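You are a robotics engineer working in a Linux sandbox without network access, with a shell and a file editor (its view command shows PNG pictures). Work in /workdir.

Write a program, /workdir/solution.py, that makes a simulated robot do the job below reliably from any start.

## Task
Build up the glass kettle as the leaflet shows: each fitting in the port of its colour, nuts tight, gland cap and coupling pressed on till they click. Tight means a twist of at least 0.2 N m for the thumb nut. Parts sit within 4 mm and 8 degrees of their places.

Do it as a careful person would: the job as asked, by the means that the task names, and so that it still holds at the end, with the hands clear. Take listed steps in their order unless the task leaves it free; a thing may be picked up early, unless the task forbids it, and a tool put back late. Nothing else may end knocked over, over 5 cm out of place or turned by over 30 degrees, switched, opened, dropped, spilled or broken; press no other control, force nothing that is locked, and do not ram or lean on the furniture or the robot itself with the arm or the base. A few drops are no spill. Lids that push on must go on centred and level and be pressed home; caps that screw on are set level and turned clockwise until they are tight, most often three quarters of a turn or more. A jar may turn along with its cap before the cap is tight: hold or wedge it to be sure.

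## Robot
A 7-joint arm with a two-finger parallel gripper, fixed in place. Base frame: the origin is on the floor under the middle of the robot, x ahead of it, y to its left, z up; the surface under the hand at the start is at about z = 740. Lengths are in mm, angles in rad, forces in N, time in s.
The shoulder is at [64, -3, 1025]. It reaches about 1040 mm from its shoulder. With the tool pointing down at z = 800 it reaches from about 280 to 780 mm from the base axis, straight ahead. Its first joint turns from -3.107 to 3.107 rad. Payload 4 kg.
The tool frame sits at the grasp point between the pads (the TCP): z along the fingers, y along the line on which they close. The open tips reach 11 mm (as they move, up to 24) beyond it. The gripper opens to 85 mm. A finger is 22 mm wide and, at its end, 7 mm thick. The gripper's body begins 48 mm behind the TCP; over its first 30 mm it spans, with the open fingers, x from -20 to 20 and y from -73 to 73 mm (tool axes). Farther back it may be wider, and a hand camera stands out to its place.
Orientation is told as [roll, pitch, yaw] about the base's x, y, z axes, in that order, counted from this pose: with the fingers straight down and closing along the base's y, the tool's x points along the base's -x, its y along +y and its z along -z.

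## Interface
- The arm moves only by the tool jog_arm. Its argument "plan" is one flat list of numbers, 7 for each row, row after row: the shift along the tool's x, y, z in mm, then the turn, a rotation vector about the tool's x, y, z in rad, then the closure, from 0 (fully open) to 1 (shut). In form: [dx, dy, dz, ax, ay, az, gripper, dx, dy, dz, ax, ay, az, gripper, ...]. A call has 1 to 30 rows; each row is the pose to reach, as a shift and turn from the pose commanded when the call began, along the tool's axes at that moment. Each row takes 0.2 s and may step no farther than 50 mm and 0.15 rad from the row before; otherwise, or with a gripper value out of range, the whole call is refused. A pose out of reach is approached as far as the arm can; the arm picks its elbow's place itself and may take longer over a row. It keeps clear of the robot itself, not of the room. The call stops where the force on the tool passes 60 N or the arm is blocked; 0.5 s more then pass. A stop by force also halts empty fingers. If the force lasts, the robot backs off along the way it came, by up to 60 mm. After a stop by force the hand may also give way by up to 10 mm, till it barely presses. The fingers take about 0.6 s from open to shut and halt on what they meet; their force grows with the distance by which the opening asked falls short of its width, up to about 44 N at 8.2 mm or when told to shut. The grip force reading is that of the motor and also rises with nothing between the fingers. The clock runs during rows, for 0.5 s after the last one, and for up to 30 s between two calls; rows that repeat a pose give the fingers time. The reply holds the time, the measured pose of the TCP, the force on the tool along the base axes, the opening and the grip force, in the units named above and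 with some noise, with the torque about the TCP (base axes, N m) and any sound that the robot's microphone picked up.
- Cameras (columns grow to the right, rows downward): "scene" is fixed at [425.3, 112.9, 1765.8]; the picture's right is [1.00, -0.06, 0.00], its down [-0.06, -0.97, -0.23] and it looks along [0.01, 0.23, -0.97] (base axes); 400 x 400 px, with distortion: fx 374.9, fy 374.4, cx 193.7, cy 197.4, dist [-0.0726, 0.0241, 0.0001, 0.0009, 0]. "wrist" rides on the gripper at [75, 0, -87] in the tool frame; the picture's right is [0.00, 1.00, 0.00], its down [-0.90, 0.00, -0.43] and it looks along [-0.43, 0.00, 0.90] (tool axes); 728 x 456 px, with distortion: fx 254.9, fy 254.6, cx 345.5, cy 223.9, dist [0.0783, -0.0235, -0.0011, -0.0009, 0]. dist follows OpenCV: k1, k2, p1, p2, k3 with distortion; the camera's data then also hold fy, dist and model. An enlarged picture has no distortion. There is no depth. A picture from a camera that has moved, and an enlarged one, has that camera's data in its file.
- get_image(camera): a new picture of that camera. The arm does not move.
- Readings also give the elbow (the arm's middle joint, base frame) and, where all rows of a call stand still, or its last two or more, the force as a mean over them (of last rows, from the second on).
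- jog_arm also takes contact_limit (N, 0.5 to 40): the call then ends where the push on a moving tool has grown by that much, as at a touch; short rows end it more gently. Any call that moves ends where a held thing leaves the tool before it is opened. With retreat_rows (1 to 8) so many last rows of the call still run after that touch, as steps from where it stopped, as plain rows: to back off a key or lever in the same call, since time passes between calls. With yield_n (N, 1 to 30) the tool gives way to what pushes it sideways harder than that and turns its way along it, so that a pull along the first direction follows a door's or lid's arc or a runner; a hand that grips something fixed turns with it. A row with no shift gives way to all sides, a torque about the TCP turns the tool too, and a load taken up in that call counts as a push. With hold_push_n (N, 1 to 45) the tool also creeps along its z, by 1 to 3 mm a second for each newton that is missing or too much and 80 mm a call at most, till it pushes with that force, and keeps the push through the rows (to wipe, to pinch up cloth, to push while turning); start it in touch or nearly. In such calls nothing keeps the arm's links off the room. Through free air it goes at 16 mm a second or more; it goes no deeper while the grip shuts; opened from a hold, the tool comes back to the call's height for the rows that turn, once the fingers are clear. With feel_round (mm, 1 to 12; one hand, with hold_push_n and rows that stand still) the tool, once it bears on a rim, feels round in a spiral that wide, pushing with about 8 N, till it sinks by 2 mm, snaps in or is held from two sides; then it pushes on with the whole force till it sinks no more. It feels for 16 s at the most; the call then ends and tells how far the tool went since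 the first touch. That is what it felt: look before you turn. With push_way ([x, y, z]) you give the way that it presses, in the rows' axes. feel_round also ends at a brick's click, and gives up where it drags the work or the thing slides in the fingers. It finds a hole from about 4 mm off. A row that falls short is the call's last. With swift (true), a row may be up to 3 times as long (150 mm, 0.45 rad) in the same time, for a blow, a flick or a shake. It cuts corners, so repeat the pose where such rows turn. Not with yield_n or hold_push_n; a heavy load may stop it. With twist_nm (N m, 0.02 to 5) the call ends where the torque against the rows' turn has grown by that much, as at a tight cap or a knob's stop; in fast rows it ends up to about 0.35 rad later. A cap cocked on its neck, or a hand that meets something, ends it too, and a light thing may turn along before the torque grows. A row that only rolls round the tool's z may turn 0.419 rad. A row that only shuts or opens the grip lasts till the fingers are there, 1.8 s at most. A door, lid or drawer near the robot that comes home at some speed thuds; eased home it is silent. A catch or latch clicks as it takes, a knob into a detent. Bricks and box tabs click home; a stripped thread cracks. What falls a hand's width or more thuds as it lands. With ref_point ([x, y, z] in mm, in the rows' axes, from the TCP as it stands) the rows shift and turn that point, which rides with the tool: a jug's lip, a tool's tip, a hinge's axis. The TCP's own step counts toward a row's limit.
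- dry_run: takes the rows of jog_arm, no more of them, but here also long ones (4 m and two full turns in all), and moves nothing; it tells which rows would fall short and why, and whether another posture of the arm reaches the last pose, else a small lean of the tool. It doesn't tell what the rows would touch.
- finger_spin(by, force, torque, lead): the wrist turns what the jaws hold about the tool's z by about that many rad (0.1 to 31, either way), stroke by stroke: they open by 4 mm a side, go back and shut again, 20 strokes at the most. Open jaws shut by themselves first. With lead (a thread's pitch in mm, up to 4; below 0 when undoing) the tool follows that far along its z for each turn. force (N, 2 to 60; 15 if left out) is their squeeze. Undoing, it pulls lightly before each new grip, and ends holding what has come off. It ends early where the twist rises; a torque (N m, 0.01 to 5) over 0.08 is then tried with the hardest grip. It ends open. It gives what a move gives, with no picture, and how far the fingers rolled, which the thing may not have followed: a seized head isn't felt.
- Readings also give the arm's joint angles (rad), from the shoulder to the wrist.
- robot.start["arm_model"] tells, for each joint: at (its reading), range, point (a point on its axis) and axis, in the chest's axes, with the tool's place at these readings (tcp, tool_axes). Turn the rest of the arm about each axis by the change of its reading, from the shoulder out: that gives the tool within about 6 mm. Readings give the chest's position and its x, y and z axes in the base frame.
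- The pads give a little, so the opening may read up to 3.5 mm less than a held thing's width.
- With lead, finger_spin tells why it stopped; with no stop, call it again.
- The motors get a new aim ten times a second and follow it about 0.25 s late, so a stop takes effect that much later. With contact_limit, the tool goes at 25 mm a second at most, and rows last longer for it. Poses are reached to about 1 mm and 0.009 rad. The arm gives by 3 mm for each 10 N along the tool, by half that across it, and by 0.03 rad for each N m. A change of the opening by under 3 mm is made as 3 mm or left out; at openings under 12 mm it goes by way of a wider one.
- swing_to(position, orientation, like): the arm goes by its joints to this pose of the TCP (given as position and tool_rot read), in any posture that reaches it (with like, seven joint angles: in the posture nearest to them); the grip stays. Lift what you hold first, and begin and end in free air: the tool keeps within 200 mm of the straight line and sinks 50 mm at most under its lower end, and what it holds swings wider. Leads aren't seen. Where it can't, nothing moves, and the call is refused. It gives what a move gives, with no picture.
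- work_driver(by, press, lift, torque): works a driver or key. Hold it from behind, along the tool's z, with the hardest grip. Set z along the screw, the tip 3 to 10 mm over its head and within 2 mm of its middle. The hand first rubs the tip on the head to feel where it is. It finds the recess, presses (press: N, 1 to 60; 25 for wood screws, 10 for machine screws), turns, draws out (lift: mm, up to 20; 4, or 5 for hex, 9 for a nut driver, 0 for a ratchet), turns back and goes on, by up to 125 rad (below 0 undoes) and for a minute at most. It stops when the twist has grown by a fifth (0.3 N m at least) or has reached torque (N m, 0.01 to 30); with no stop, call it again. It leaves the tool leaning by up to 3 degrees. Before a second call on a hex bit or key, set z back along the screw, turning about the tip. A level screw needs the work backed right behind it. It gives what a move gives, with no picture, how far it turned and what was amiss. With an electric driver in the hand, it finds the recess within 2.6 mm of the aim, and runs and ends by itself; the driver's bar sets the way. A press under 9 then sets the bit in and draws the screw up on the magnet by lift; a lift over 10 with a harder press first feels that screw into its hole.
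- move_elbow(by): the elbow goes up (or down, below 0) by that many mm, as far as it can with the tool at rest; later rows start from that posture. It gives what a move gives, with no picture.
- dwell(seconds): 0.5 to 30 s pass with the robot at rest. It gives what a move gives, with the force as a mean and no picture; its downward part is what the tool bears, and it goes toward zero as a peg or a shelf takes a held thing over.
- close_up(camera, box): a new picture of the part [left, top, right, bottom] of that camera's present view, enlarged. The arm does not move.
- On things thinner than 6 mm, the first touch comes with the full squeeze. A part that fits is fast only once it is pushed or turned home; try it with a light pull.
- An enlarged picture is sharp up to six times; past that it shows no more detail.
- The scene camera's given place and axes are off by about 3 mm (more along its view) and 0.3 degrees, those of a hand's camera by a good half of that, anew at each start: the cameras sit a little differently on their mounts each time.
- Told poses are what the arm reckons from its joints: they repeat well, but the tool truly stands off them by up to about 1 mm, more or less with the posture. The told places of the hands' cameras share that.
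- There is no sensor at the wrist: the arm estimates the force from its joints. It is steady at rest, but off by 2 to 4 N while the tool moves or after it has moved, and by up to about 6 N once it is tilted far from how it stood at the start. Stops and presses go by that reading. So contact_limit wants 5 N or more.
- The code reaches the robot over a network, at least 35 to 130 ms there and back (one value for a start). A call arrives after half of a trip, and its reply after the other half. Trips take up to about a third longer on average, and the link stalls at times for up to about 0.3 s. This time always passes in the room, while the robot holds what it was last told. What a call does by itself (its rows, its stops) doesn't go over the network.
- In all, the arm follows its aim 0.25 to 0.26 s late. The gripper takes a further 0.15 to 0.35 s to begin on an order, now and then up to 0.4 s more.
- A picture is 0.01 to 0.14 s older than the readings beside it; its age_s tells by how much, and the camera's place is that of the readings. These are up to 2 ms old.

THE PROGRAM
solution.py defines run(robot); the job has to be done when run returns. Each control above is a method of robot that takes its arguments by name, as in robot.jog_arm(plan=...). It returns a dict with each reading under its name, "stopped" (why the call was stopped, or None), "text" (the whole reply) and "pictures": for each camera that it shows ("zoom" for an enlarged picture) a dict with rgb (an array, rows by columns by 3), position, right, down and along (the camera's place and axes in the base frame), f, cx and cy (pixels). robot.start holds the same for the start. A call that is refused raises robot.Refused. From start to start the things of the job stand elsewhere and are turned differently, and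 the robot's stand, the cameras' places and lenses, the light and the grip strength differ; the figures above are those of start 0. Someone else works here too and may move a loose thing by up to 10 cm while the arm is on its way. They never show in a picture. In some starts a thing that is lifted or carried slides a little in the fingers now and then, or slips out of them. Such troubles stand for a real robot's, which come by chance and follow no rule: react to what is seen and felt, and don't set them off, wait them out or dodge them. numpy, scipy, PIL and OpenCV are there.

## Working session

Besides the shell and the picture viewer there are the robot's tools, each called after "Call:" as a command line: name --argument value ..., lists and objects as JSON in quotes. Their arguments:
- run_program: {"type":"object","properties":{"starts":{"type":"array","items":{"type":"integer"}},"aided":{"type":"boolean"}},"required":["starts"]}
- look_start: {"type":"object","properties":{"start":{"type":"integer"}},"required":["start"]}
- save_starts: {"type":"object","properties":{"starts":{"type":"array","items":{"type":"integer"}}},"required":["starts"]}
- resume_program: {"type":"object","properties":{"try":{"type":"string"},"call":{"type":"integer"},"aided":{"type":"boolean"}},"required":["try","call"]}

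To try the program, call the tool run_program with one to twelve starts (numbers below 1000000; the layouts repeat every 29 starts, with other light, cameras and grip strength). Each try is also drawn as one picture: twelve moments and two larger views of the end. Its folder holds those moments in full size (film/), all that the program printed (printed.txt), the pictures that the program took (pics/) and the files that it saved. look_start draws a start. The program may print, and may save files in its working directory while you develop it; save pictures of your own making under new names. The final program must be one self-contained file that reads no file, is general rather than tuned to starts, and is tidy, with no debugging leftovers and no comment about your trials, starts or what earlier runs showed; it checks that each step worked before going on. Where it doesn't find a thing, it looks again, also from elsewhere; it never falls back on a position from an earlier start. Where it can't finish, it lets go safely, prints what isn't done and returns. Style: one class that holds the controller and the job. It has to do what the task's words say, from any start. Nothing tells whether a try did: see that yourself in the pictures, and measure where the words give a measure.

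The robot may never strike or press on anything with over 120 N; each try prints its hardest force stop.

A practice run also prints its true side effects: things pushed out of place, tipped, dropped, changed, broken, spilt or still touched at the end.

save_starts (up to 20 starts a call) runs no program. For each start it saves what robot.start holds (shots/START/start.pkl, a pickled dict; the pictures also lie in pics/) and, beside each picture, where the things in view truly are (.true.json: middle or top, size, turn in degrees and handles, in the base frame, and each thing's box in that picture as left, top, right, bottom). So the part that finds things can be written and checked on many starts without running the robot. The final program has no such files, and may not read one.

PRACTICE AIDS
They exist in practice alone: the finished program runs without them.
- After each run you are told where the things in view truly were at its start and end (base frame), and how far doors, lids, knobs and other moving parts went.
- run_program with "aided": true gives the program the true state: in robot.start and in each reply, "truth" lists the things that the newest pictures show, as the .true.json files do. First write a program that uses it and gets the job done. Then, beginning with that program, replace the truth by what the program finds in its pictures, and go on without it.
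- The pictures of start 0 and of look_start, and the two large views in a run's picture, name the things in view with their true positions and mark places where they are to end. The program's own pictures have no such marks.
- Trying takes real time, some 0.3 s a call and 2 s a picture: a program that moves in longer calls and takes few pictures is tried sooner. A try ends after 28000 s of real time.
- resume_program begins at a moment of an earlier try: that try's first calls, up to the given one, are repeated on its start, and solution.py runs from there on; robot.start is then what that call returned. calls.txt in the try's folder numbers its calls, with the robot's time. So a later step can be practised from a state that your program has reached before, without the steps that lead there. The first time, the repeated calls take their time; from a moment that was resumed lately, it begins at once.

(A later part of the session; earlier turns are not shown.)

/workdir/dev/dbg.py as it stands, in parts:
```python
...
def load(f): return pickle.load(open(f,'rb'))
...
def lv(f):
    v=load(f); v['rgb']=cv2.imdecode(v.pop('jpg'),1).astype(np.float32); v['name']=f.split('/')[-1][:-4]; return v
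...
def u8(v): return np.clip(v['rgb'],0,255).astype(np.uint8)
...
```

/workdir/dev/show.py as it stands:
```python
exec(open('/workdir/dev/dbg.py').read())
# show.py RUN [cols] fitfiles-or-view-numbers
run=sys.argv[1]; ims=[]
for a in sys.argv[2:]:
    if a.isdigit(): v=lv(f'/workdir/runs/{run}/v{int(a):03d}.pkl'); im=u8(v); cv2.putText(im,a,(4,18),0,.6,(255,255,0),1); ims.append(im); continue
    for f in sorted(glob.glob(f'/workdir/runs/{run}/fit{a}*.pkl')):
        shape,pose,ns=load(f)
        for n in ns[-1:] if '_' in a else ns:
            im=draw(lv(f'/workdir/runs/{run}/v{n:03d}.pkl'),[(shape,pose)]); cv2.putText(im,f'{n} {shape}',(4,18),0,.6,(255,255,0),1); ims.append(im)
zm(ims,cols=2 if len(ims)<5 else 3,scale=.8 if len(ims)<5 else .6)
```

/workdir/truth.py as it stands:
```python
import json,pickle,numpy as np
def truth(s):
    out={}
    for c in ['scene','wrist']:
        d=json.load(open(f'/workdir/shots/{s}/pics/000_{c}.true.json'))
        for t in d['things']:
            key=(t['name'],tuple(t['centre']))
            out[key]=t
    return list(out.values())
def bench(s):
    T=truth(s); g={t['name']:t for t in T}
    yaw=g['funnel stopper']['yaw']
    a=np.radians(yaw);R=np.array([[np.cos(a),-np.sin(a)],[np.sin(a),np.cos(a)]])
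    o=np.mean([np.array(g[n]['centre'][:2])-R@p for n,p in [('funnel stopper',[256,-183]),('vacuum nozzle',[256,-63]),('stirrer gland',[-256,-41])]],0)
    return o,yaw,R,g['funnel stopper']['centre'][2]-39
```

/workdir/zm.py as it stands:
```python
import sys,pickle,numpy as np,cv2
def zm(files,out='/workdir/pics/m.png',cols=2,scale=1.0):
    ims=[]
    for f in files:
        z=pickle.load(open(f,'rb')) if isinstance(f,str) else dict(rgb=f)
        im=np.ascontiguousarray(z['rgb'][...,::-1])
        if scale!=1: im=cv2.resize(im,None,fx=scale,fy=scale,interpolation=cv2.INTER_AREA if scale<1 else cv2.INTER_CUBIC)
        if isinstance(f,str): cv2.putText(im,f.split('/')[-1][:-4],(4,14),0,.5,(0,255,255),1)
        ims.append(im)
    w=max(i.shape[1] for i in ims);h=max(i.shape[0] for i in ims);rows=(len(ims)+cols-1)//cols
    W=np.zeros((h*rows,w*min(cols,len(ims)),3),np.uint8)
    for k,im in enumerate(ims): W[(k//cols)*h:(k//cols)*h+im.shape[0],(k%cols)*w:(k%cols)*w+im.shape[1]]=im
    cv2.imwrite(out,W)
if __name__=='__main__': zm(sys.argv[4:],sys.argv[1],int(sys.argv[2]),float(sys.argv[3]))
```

View /workdir/pics/m.png

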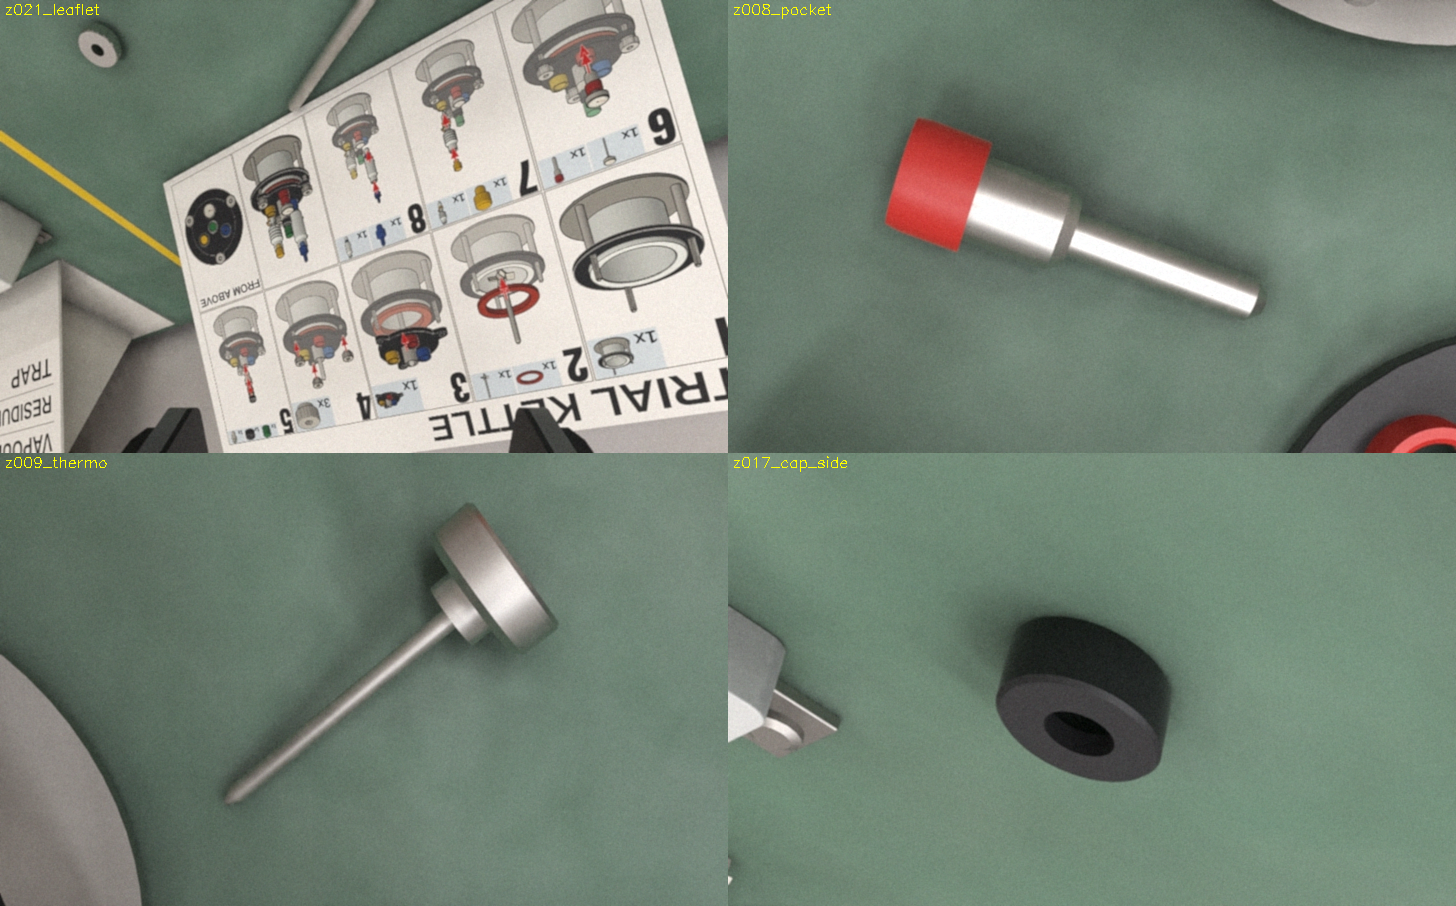

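View /workdir/pics/m2.png

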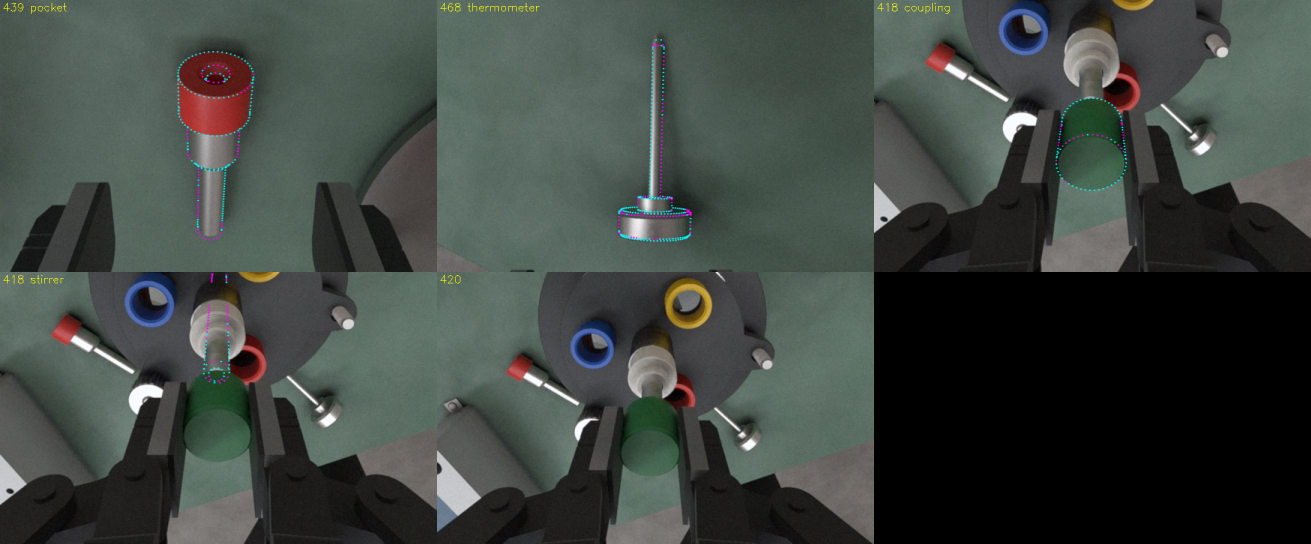

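```bash
cd /workdir; W=200 ./L 018 | sed -n '121,215p' | grep -E "PLAN|MEAS|HELD|short|REL|TOUCH"; python3 dev/show.py 018_start0 538 540 546 548 599 601
```

```text
PLAN funnel {'cost': 1.09,'on': ([ -1.4,-21.1,124.1]),'width': 24,'opening': 46,'lean': 1.31,'end': ([485. ,378.8,968.1]),'short': 0,'release': 46} cpu 3.5
MEASURE funnel d [-0.17 -0.38  0.19] tilt 0.4 at [687.18 174.63 753.58] axis [-25.63  96.57   4.24] support 0.83 cpu 0.3
HELD funnel d [ 2.84  0.47 -0.57] tilt 0.4 [-0.    0.36 -0.26] support 0.4857976395299282
MEASURE plate d [ 0.03 -0.2  -0.26] tilt 0.0 at [443.92 408.67 851.74] axis [ -0.08  -0.03 100.  ] support 0.62 cpu 0.1
  #510 t928 j 10 {'contact_limit': 6.0} p [484.9,379.8,971.0] [-0.009,-1.318,1.843] f [-0.7,0.2,0.5] tz -0.05 w 24.1 42.9 q3 -0.1 stopped in row 10: TOUCH 
short [-0.47  0.36  0.86]
MEASURE funnel d [-0.21  0.24  1.06] tilt 0.3 at [479.46 399.36 844.83] axis [ -0.15  -0.58 100.  ] support 0.71 cpu 0.4
REL funnel [ 31.89  18.38 104.81]
PLAN stopper {'cost': 0.91,'on': ([ 0. , 0. ,40.8]),'width': 22,'opening': 44,'lean': 0.0,'end': ([ 479.2, 398.5,1000.6]),'short': 0,'release': 44} cpu 0.4
MEASURE stopper d [ 0.03 -0.06 -1.17] tilt 0.0 at [495.88  98.28 763.38] axis [ -0.01   0.   100.  ] support 0.85 cpu 0.1
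HELD stopper d [-0.35  0.05 -0.6 ] tilt 0.2 [-0.01 -0.15 -0.  ] support 0.6744441177930577
MEASURE funnel d [-0.16 -0.15  0.48] tilt 0.0 at [479.29 399.21 845.31] axis [ -0.16  -0.54 100.  ] support 0.65 cpu 0.2
  #539 t974 j 5 {'contact_limit': 6.0} p [479.9,399.0,1006.1] [-0.006,0.007,2.684] f [0.1,-0.3,-0.2] tz 0.03 w 22.0 43.6 q3 0.0 stopped in row 5: TOUCH 
short [0.22 0.54 5.97]
MEASURE stopper d [0.88 0.46 6.72] tilt 0.0 at [479.99 399.04 967.04] axis [ -0.2  -0.5 100. ] support 0.91 cpu 0.1
REL stopper [ 32.53  18.64 227.01]
PLAN condenser {'cost': 0.83,'on': ([ -0. ,-11.6,129.9]),'width': 24,'opening': 46,'lean': 0.52,'end': ([424.1,450.3,985.9]),'short': 0,'release': 46} cpu 10.5
MEASURE condenser d [ 1.35 -5.57 -1.  ] tilt 0.0 at [595.08  97.93 739.98] axis [ -0.04  -0.07 100.  ] support 0.73 cpu 0.2
HELD condenser d [ 0.28 -0.59 -0.24] tilt 0.6 [ 0.01  0.08 -1.14] support 0.6805565162625512
MEASURE plate d [-0.34 -0.28  0.33] tilt 0.0 at [443.55 408.59 852.33] axis [ -0.09  -0.03 100.  ] support 0.50 cpu 0.2
  #571 t1028 j 7 {'contact_limit': 6.0} p [424.5,450.1,986.0] [0.012,-0.52,-0.529] f [-1.6,1.2,0.3] tz -0.08 w 24.1 43.6 q3 -0.0 stopped in row 7: TOUCH 
short [ 0.47  0.42 -0.46]
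MEASURE condenser d [-0.94 -0.21 -1.43] tilt 0.3 at [433.33 444.19 854.9 ] axis [  0.33   0.19 100.  ] support 0.73 cpu 0.2
REL condenser [-32.43  17.55 114.89]
PLAN nozzle {'cost': 1.09,'on': ([ 0. , 0. ,40.8]),'width': 22,'opening': 44,'lean': 0.0,'end': ([ 433.8, 444.5,1007.7]),'short': 0,'release': 44} cpu 0.4
```

View /workdir/pics/m.png

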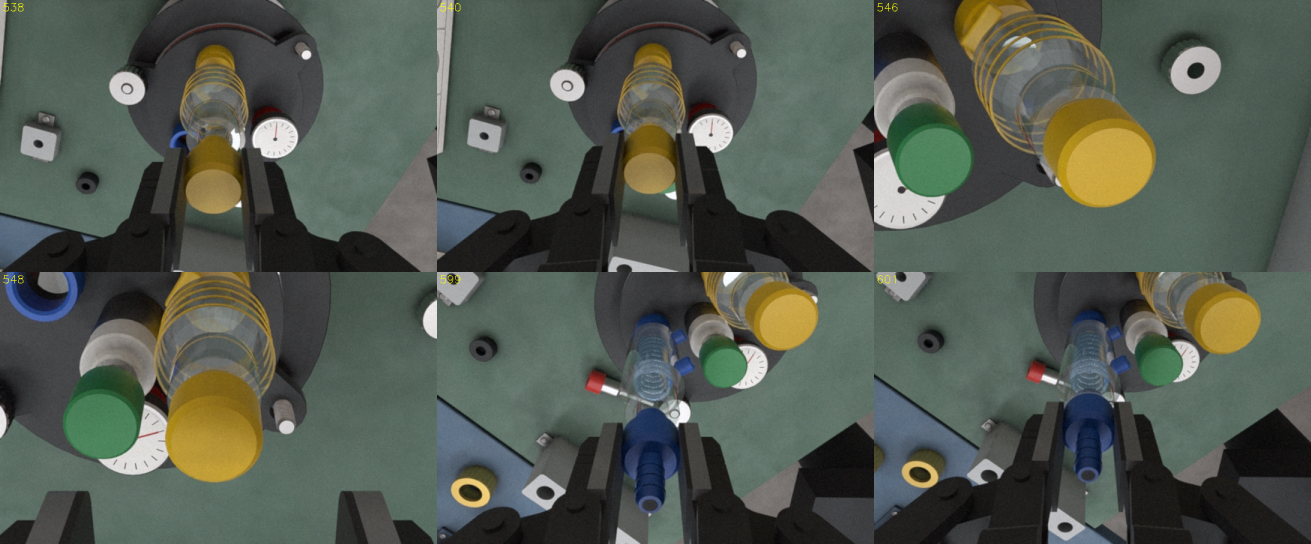

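```bash
cd /workdir; python3 - <<'E'
import pickle,numpy as np,cv2
from zm import zm
ims=[np.ascontiguousarray(pickle.load(open(f'runs/006_start0/z0{n}_leaf.pkl','rb'))['rgb'][::-1,::-1]) for n in range(22,28)]
zm(ims,cols=2,scale=1.0)
E
```

```text
(no output)
```

View /workdir/pics/m.png

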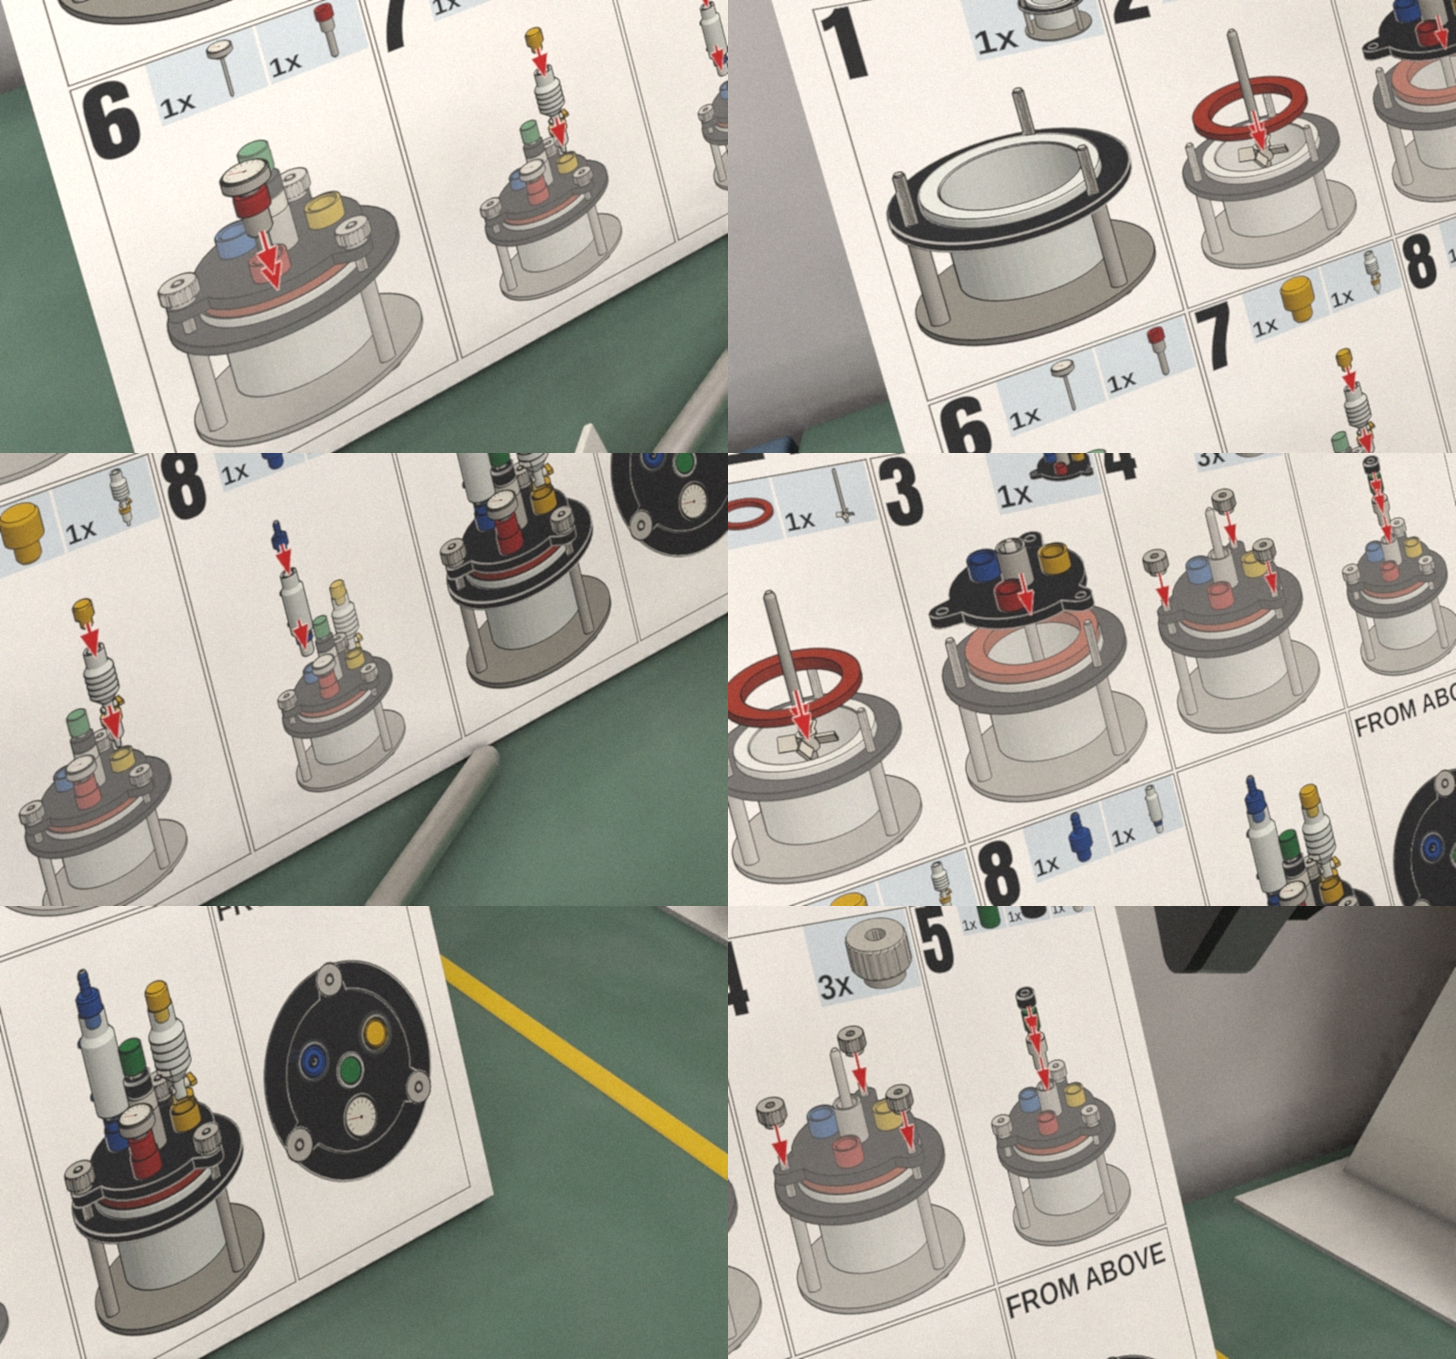

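```bash
cd /workdir; for r in 016 017; do awk '/^def run|^def stroke|^def nut/{p=1} p' runs/${r}_start0/solution.py | cut -c1-260; echo ----; done; W=170 ./L 016 | head -24;  W=170 ./L 016 | tail -22
```

```text
def run(robot):
    k=begin(robot); K=k.fitted['kettle']; k.robot.n=268
    k.held=None; k.loose.pop('nut 2'); k.fitted['nut 2']=k.seats('nut 2')[0]; seat=k.seats('nut 1')[0]
    k.opening=40
    vs=k.two_views((seat[0]+90*UP,tool_down(azimuth(seat[0]-k.base)+np.pi)),placed(seat,surface_of('nut')),60); nut=k.measure('nut 1',seat,vs,tilt=.0005)[0]
    k.measure('plate',k.fitted['plate'],vs,tilt=.05)
    def roll(a,dz,step=.41,**kw):
        n=int(abs(a)/step)+1; g=1-k.opening/85
        return k.note(k.robot.jog_arm(plan=[float(x) for i in range(1,n+1) for x in (0,0,dz*i/n,0,0,a*i/n,g)],**kw))
    k.move((nut[0]+29*UP,k.tool[1]),contact_limit=8.); k.rise(0); save(k,'onnut')
    for i in range(4):
        k.set_opening(36); roll(k.joints[6]-2.0,0); k.set_opening(15); out=[]
        for j in range(20):
            r=roll(.2,.04); out.append(r['ft_torque'][2])
            if 'sound' in r['text']: log('SOUND',r['text'][-100:])
        log('TZ',out,k.joints,k.tool[0]-seat[0])
        if max(np.abs(out))>0.7: break
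    k.let_go(40); k.rise(40); vs=k.two_views(above(k.tool,10),placed(seat,surface_of('nut')),60); k.measure('nut 1',seat,vs,tilt=.0005); k.measure('plate',k.fitted['plate'],vs,tilt=.05); k.rise(0); save(k,'nut1b')
----
def run(robot):
    r=robot.get_image(camera='scene'); 
    for t in r.get('truth',[]) if isinstance(r.get('truth'),list) else [r.get('truth')]:
        if 'nut' in str(t) or 'plate' in str(t): log(str(t)[:900])
    r=robot.get_image(camera='wrist'); log(type(r.get('truth')), [k for k in r])
    for t in r.get('truth',[]) if isinstance(r.get('truth'),list) else [r.get('truth')]:
        if 'nut' in str(t) or 'plate' in str(t): log(str(t)[:900])
----
  #269 t596 j 2  p [373.9,426.5,1013.7] [0.018,0.033,-0.696] f [-1.3,0.7,-0.3] tz 0.01 w 40.4 0.0 q3 -0.4  
  #270 t600 swing 0  p [546.3,411.8,1013.0] [0.003,0.0,-2.331] f [-1.5,0.5,0.5] tz 0.12 w 40.4 0.0 q3 -0.0  
  #271 t601 j 2  p [544.3,411.8,992.2] [-0.002,-0.003,-2.323] f [-1.8,0.3,0.6] tz 0.05 w 40.4 0.2 q3 0.0  
  #273 t603 j 4  p [495.5,460.0,952.1] [0.0,0.0,-2.33] f [0.0,-0.3,0.1] tz 0.06 w 40.4 0.0 q3 -0.0  
MEASURE nut 1 d [-0.17  0.15  2.15] tilt 0.0 at [494.56 459.99 864.21] axis [ -0.08  -0.04 100.  ] support 0.90 cpu 0.1
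MEASURE plate d [-0.51  0.35  0.98] tilt 0.7 at [443.38 409.22 852.98] axis [-1.22  0.54 99.99] support 0.60 cpu 0.3
  #275 t606 j 2 {'contact_limit': 8.0} p [494.8,460.1,892.3] [0.0,0.0,-2.328] f [-1.3,0.9,0.3] tz -0.03 w 40.4 0.1 q3 -0.0  
  #276 t607 j 1  p [495.0,459.9,892.8] [0.0,0.002,-2.328] f [-0.7,0.8,0.4] tz -0.04 w 40.4 0.0 q3 -0.0  
== state 276 onnut
  #277 t608 j 1  p [495.0,459.9,892.9] [0.0,0.002,-2.328] f [-0.7,0.8,0.5] tz -0.05 w 36.4 0.0 q3 -0.0  
  #278 t610 j 5  p [495.1,460.1,892.6] [0.002,-0.003,-0.328] f [-1.4,0.3,0.8] tz 0.06 w 36.4 0.0 q3 -1.0  
  #279 t612 j 1  p [494.7,459.9,892.6] [0.0,-0.003,-0.328] f [-1.2,-1.7,1.2] tz 0.05 w 26.0 41.4 q3 -1.0  
  #280 t613 j 1  p [494.7,459.8,892.6] [0.002,-0.004,-0.525] f [-0.7,-0.6,1.0] tz 0.03 w 26.0 41.5 q3 -1.0  
  #281 t613 j 1  p [494.8,459.8,892.5] [0.0,-0.002,-0.726] f [0.0,0.9,0.5] tz 0.13 w 26.0 41.0 q3 -1.0  
  #282 t614 j 1  p [494.7,459.8,892.5] [0.001,-0.002,-0.929] f [-0.7,0.2,0.2] tz 0.13 w 26.0 41.5 q3 -0.9  
  #283 t615 j 1  p [494.7,459.7,892.5] [0.002,0.0,-1.129] f [-0.5,0.6,0.6] tz 0.08 w 26.0 41.2 q3 -0.9  
  #284 t616 j 1  p [494.7,459.7,892.4] [0.002,0.0,-1.332] f [-0.3,1.2,0.1] tz 0.13 w 26.0 41.1 q3 -0.9  
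  #285 t616 j 1  p [494.7,459.7,892.4] [0.001,0.0,-1.526] f [-0.7,1.1,0.8] tz 0.17 w 26.0 41.6 q3 -0.8  
  #286 t617 j 1  p [494.7,459.8,892.3] [0.002,0.0,-1.726] f [-1.9,-0.3,-0.1] tz 0.0 w 26.0 41.3 q3 -0.8  
  #287 t618 j 1  p [494.6,459.8,892.3] [0.002,0.0,-1.933] f [0.0,0.7,-0.5] tz 0.06 w 26.0 42.1 q3 -0.8  
  #288 t620 j 1  p [494.6,459.8,892.3] [0.002,0.0,-2.126] f [-0.5,-0.1,-0.1] tz 0.02 w 26.0 41.3 q3 -0.7  
  #289 t620 j 1  p [494.5,459.9,892.4] [0.002,0.0,-2.33] f [-1.2,-0.4,0.6] tz 0.07 w 26.0 41.3 q3 -0.7  
  #290 t622 j 1  p [494.5,459.9,892.4] [0.002,0.0,-2.531] f [-0.7,0.7,-0.3] tz -0.02 w 26.0 41.4 q3 -0.7  
  #291 t623 j 1  p [494.5,459.9,892.4] [0.002,0.0,-2.731] f [0.4,0.9,-2.5] tz 0.05 w 26.0 41.4 q3 -0.6  
  #356 t693 j 1  p [494.8,460.0,892.7] [0.0,0.003,-1.747] f [-0.5,0.5,-0.3] tz 0.3 w 26.0 42.1 q3 -0.9  
  #357 t694 j 1  p [494.8,459.8,892.8] [-0.003,0.003,-1.955] f [-0.2,0.7,-0.3] tz 0.2 w 25.2 39.5 q3 -0.8  
  #358 t695 j 1  p [494.9,460.1,893.0] [-0.003,0.003,-2.143] f [-1.3,-0.1,-0.4] tz 0.6 w 25.6 40.8 q3 -0.8  
  #359 t695 j 1  p [495.0,460.1,893.1] [-0.004,0.003,-2.349] f [-0.5,0.6,-0.4] tz 0.38 w 26.0 41.2 q3 -0.8  
  #360 t696 j 1  p [495.0,460.0,893.3] [-0.006,0.002,-2.546] f [-1.4,-0.4,-0.8] tz 0.41 w 25.2 39.8 q3 -0.7  
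  #361 t697 j 1  p [495.1,460.0,893.5] [-0.005,0.004,-2.743] f [-0.5,0.8,-0.6] tz 0.46 w 26.0 41.7 q3 -0.7  
  #362 t698 j 1  p [494.9,459.7,893.5] [-0.004,0.004,-2.957] f [-0.6,-0.6,2.0] tz 0.08 w 25.6 40.1 q3 -0.7  
  #363 t699 j 1  p [494.5,459.6,893.3] [-0.005,0.005,3.138] f [-0.7,0.2,2.8] tz 0.57 w 25.6 40.0 q3 -0.6  
  #364 t700 j 1  p [494.5,459.7,893.1] [-0.005,0.003,2.937] f [-0.5,1.3,0.2] tz 0.29 w 26.0 41.6 q3 -0.6  
  #365 t701 j 1  p [494.6,459.7,893.0] [-0.005,0.003,2.732] f [-1.6,0.8,0.8] tz 0.27 w 25.2 39.8 q3 -0.5  
  #366 t702 j 1  p [493.8,460.1,893.3] [-0.005,0.002,2.538] f [-0.2,0.7,0.0] tz 0.37 w 25.6 41.6 q3 -0.5  
  #367 t702 j 1  p [494.2,459.9,893.2] [-0.005,0.002,2.328] f [-0.9,1.4,1.0] tz 0.14 w 25.6 41.0 q3 -0.5  
  #368 t703 j 1  p [494.3,459.9,893.1] [-0.005,0.0,2.136] f [-1.2,1.0,-0.2] tz 0.43 w 25.2 40.2 q3 -0.4  
TZ [0.4,0.42,0.21,0.49,0.35,0.18,0.13,0.3,0.2,0.6,0.38,0.41,0.46,0.08,0.57,0.29,0.27,0.37,0.14,0.43] [ 0.65  0.94 -0.43  0.94  0.36  1.32 -2.01] [-0.43  0.07 31.04]
  #369 t704 j 1  p [494.3,459.9,893.1] [-0.005,0.0,2.128] f [-1.1,0.7,-0.3] tz 0.02 w 40.4 0.1 q3 -0.4  
  #370 t706 j 1  p [494.8,460.4,931.5] [-0.005,0.0,2.128] f [-1.4,-0.3,0.7] tz 0.05 w 40.4 0.0 q3 -0.4  
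  #371 t709 j 6  p [435.4,423.1,982.3] [-0.002,0.002,2.124] f [-1.4,-0.2,0.5] tz 0.04 w 40.4 0.0 q3 -0.5  
  #373 t710 j 4  p [494.9,460.9,941.9] [-0.005,-0.005,2.133] f [-1.0,1.1,-0.1] tz 0.07 w 40.4 0.1 q3 -0.4  
MEASURE nut 1 d [-0.4  -0.06  0.07] tilt 0.0 at [494.33 459.78 862.13] axis [ -0.08  -0.03 100.  ] support 0.91 cpu 0.1
MEASURE plate d [-0.49 -0.17 -0.17] tilt 0.1 at [443.4  408.7  851.83] axis [ -0.17  -0.26 100.  ] support 0.71 cpu 0.5
  #375 t712 j 1  p [494.7,460.9,942.2] [-0.005,-0.007,2.133] f [-1.1,1.1,-0.1] tz 0.07 w 40.4 0.1 q3 -0.4  
== state 375 nut1b
```

```bash
cd /workdir; cat dev/t4.py; cat runs/018_start0/printed.txt | head; python3 - <<'E'
import pickle,numpy as np
np.set_printoptions(suppress=True,precision=2)
n,d=pickle.load(open('runs/018_start0/state_404_gland.pkl','rb'))
for k,p in d['loose'].items(): print(k,p[0],p[1][:,2])
E
```

```text
exec(open('/workdir/dev/dbg.py').read())
def err(n,pose,T):
    c=middle_of(n,pose)+(pose[1]@[0,11,0] if n=='plate' else 0)
    return min((np.linalg.norm(c-t['centre']),abs(np.degrees(np.arccos(pose[1][2,2]))-t['tilt'])) for t in T if NAMES.get(t['name'])==n)
for s in map(int,sys.argv[1:]):
    kp,vs,ks=survey_data(s); t=time.time(); T=truth(s)
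    grid=grid_round(placed(kp,[0,-10,0]),kp[1],420,300,2.5)
    marks=find_marks(vs,grid,list(MARKS),np.arange(6,140,6.))
    known=[('kettle',kp)]; out=[]
    for n in MARKS:
        f=sightings(n,marks[n],vs,kp,known); c=3 if n=='nut' else 1
        es=[err(n,x[2],T) for x in f]
        good=[k for k,e in enumerate(es) if e[0]<7 and e[1]<8]; bad=[k for k,e in enumerate(es) if e[0]>25]
        out.append('%s%s %s|%s'%('' if good[:c]==list(range(c)) else '!!',n[:5],','.join('%.2f+%.2f(%.0f,%.0f)'%(*f[k][:2],*es[k]) for k in (good[:c] or [int(np.argmin([e[0] for e in es]))])),'%.2f+%.2f'%f[bad[0]][:2] if bad else ''))
        known+=[(n,f[k][2]) for k in good[:c]]
    print(s,'%.0fs'%(time.time()-t),'; '.join(out).replace('0.','.'),flush=True)
coupling [560.13 362.8  739.15] [ 0. -0.  1.]
stopper [495.85  98.34 764.55] [-0.  0.  1.]
nozzle [580.52 183.29 764.83] [ 0. -0.  1.]
nut 3 [537.73 275.39 739.17] [ 0. -0.  1.]
funnel [687.35 175.01 753.4 ] [-0.26  0.96  0.05]
pocket [309.12 443.85 746.42] [0.31 0.95 0.07]
condenser [593.73 103.5  740.98] [-0.01  0.01  1.  ]
thermometer [367.93 332.23 743.19] [-0.36 -0.92  0.15]
cap [372.   626.84 750.56] [ 0.63  0.65 -0.42]
```

```bash
cd /workdir; awk '/^def run|^def stroke|^def nut/{p=1} p' runs/015_start0/solution.py | cut -c1-260; W=150 ./L 015 | tail -62 | head -56 | cut -d' ' -f3-; ls runs/014_start0 | head -20
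```

```text
def run(robot):
    k=begin(robot); K=k.fitted['kettle']; k.robot.n=184
    k.held=None; k.fitted['plate']=(placed(K,[0,0,112]),K[1]); seat=k.seats('nut 1')[0]; k.fitted['nut 1']=seat
    r=k.note(k.robot.finger_spin(by=31.,lead=1.25,torque=0.35,force=25.)); log(r['text'][-200:])
    k.opening=40; k.rise(40); vs=k.two_views(above(k.tool,10),placed(seat,surface_of('nut')),20); k.measure('nut 1',seat,vs,tilt=.002); k.rise(0); save(k,'nut1')
    name='nut 2'
    plan=k.plan(name,k.loose[name],k.seats(name),True)
    k.take(name,plan)
    tool,seat=k.bring(name,plan); way=JOB[name][2]
    k.move(above(tool,way+3),settle=1)
    k.move(above(tool,0),contact_limit=6.,step=1.5); log('short',k.tool[0]-tool[0]); k.rise(0); save(k,'nut2on')
    def roll(a,dz,**kw):
        n=int(abs(a)/0.41)+1; g=1-k.opening/85
        return k.note(k.robot.jog_arm(plan=[float(x) for i in range(1,n+1) for x in (0,0,dz*i/n,0,0,a*i/n,g)],**kw))
    for i in range(14):
        k.set_opening(36); a=-1.5-k.joints[6] if i==0 else -3.0
        roll(a,0); log('q',k.joints); k.set_opening(15)
        r=roll(3.0,1.25*3/6.28,twist_nm=0.3); log('q',k.joints,'short',k.tool[0]-tool[0])
        if r['stopped']: break
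    log(r['text'][-500:])
    k.let_go(40); k.rise(40); vs=k.two_views(above(k.tool,10),placed(seat,surface_of('nut')),20); k.measure('nut 2',seat,vs,tilt=.002)
#233 t520 j 1  p [374.9,426.4,895.1] [0.014,-0.035,1.754] f [0.7,1.9,-0.1] tz 0.06 w 25.2 42.0 q3 -2.0  
#234 t523 j 8 {'twist_nm': 0.3} p [374.4,427.9,894.4] [-0.004,0.038,-1.25] f [2.4,1.9,0.5] tz -0.07 w 25.2 42.3 q3 0.0  
0.92  0.64  0.01  1.45 -0.05  1.03  1.  ] short [-1.49 -0.08  2.89]
#235 t524 j 1  p [373.5,426.9,894.4] [-0.012,0.035,-1.244] f [-0.9,0.4,0.8] tz -0.1 w 36.4 0.1 q3 0.0  
#236 t528 j 8  p [374.1,426.2,894.6] [0.016,-0.035,1.754] f [-1.4,0.4,0.0] tz -0.02 w 36.4 0.1 q3 -2.0  
0.39  1.51 -2.03  1.42  1.56  2.    3.06]
#237 t529 j 1  p [374.8,426.3,894.2] [0.014,-0.035,1.754] f [1.8,2.4,0.6] tz 0.04 w 25.6 40.3 q3 -2.0  
#238 t532 j 8 {'twist_nm': 0.3} p [374.4,427.9,893.1] [-0.005,0.04,-1.242] f [1.0,3.4,-0.1] tz 0.19 w 25.2 39.7 q3 0.0  
0.92  0.65  0.01  1.45 -0.04  1.03  1.01] short [-1.49 -0.08  1.59]
#239 t533 j 1  p [373.4,427.1,893.3] [-0.009,0.033,-1.244] f [-0.6,0.7,0.2] tz 0.16 w 36.4 0.2 q3 0.0  
#240 t536 j 8  p [374.5,426.4,893.8] [0.021,-0.035,1.752] f [-1.4,0.7,0.0] tz -0.03 w 36.4 0.0 q3 -2.0  
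0.39  1.51 -2.03  1.42  1.55  1.99  3.06]
#241 t538 j 1  p [375.0,426.6,893.5] [0.017,-0.033,1.75] f [0.7,1.7,0.4] tz -0.02 w 26.0 41.3 q3 -2.0  
#242 t542 j 8 {'twist_nm': 0.3} p [374.4,427.7,893.0] [0.0,0.042,-1.248] f [1.3,3.6,0.1] tz 0.1 w 26.0 41.0 q3 0.0  
0.92  0.64  0.01  1.46 -0.05  1.02  1.  ] short [-1.49 -0.28  1.49]
#243 t544 j 1  p [373.2,426.9,892.9] [-0.012,0.035,-1.246] f [-1.6,0.2,1.1] tz 0.04 w 35.6 0.1 q3 0.0  
#244 t547 j 8  p [374.4,426.4,893.2] [0.015,-0.033,1.752] f [-1.3,0.4,-0.1] tz 0.01 w 35.6 0.1 q3 -2.0  
0.39  1.5  -2.02  1.42  1.55  1.99  3.06]
#245 t548 j 1  p [374.8,426.7,892.8] [0.012,-0.033,1.752] f [2.0,1.0,1.1] tz 0.08 w 26.0 43.7 q3 -2.0  
#246 t551 j 8 {'twist_nm': 0.3} p [374.5,427.8,891.8] [-0.005,0.038,-1.251] f [0.9,1.9,0.4] tz 0.16 w 26.0 44.0 q3 0.0  
0.93  0.65  0.02  1.46 -0.05  1.02  1.01] short [-1.39 -0.18  0.29]
#247 t552 j 1  p [374.0,426.9,892.4] [-0.016,0.035,-1.243] f [-0.3,0.5,0.5] tz 0.1 w 35.6 0.0 q3 0.0  
#248 t555 j 8  p [373.9,426.3,891.9] [0.016,-0.033,1.757] f [-0.5,0.7,0.7] tz 0.16 w 35.6 0.1 q3 -2.0  
0.39  1.5  -2.02  1.42  1.55  1.99  3.06]
#249 t556 j 1  p [374.6,426.6,892.9] [0.012,-0.033,1.756] f [0.6,1.6,0.5] tz 0.13 w 25.6 41.7 q3 -2.0  
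#250 t559 j 8 {'twist_nm': 0.3} p [374.6,427.2,891.8] [-0.003,0.042,-1.248] f [1.3,0.8,0.2] tz 0.14 w 25.2 41.4 q3 0.0  
0.92  0.65  0.02  1.46 -0.06  1.02  1.01] short [-1.29 -0.78  0.29]
#251 t560 j 1  p [373.7,426.8,891.9] [-0.016,0.037,-1.241] f [-0.1,0.7,0.0] tz 0.06 w 36.4 0.2 q3 0.0  
#252 t564 j 8  p [373.9,426.7,891.4] [0.017,-0.033,1.758] f [-0.6,0.8,0.2] tz 0.12 w 36.4 0.0 q3 -2.0  
0.39  1.5  -2.02  1.42  1.55  1.98  3.06]
#253 t565 j 1  p [374.7,426.7,891.6] [0.015,-0.033,1.758] f [0.2,0.9,0.3] tz 0.07 w 25.6 40.9 q3 -2.0  
#254 t568 j 8 {'twist_nm': 0.3} p [374.4,427.4,890.5] [-0.005,0.038,-1.246] f [1.3,2.8,0.1] tz 0.05 w 25.2 39.6 q3 0.0  
0.93  0.65  0.03  1.46 -0.06  1.02  1.02] short [-1.49 -0.58 -1.01]
#255 t569 j 1  p [373.8,427.1,891.3] [-0.007,0.035,-1.244] f [-1.2,0.5,0.4] tz -0.06 w 36.4 0.0 q3 0.0  
#256 t572 j 8  p [374.5,426.4,891.5] [0.021,-0.035,1.756] f [-0.7,0.8,0.2] tz -0.01 w 36.4 0.1 q3 -2.0  
0.39  1.5  -2.01  1.42  1.55  1.98  3.06]
#257 t574 j 1  p [374.8,426.7,891.3] [0.019,-0.035,1.754] f [1.7,1.0,0.9] tz -0.02 w 26.0 41.2 q3 -2.0  
#258 t577 j 8 {'twist_nm': 0.3} p [374.5,427.4,890.3] [-0.005,0.038,-1.25] f [1.5,2.3,0.2] tz 0.13 w 25.6 41.4 q3 0.0  
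0.93  0.65  0.03  1.46 -0.07  1.02  1.02] short [-1.39 -0.58 -1.21]
#259 t578 j 1  p [373.5,426.5,890.4] [-0.009,0.031,-1.243] f [-0.7,1.5,0.2] tz 0.2 w 35.6 0.0 q3 0.0  
#260 t582 j 8  p [373.9,426.8,890.7] [0.014,-0.035,1.756] f [-0.7,0.2,-0.1] tz 0.1 w 35.6 0.1 q3 -2.0  
0.39  1.5  -2.01  1.43  1.55  1.98  3.06]
#261 t583 j 1  p [374.6,427.1,890.5] [0.01,-0.033,1.756] f [2.5,1.9,1.0] tz 0.05 w 26.0 43.9 q3 -2.0  
#262 t586 j 8 {'twist_nm': 0.3} p [373.9,428.0,888.9] [0.002,0.037,-0.939] f [-0.8,-0.2,-0.1] tz -0.01 w 25.2 41.6 q3 -0.2 stopped in row 8: the tor
0.79  0.67 -0.21  1.44  0.11  1.03  1.19] short [-1.99  0.02 -2.61]
[373.9,428.0,888.9]





[0.789,0.67,-0.215,1.443,0.113,1.03,1.187]

a turn about the tool's z of: [5.061,-2.443]
[0.1,0.1,1025.0]
[[1.0,0.0,0.0],[0.0,1.0,0.0],[0.0,0.0,1.0]]
calls.txt
film
film.png
fit133_stirrer.pkl
fit139_plate.pkl
fit149_kettle.pkl
fit149_plate.pkl
fit160_plate.pkl
fit165_nut.pkl
fit175_nut.pkl
fit175_plate.pkl
log.txt
pics
printed.txt
solution.py
state_161_plate.pkl
state_178_nutover.pkl
v131.pkl
v133.pkl
v137.pkl
```

```bash
cd /workdir; python3 - <<'E'
exec(open('/workdir/dev/dbg.py').read())
ims=[]
for run,n in (('014',131),('014',133),('014',147),('014',149),('018',389),('018',391),('014',173),('014',175),('014',177)):
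    try: v=lv(f'runs/{run}_start0/v{n:03d}.pkl')
    except Exception as e: print(n,'none'); continue
    im=u8(v); cv2.putText(im,str(n),(4,18),0,.6,(255,255,0),1); ims.append(im)
zm(ims,cols=3,scale=.66)
E
```

```text
(no output)
```

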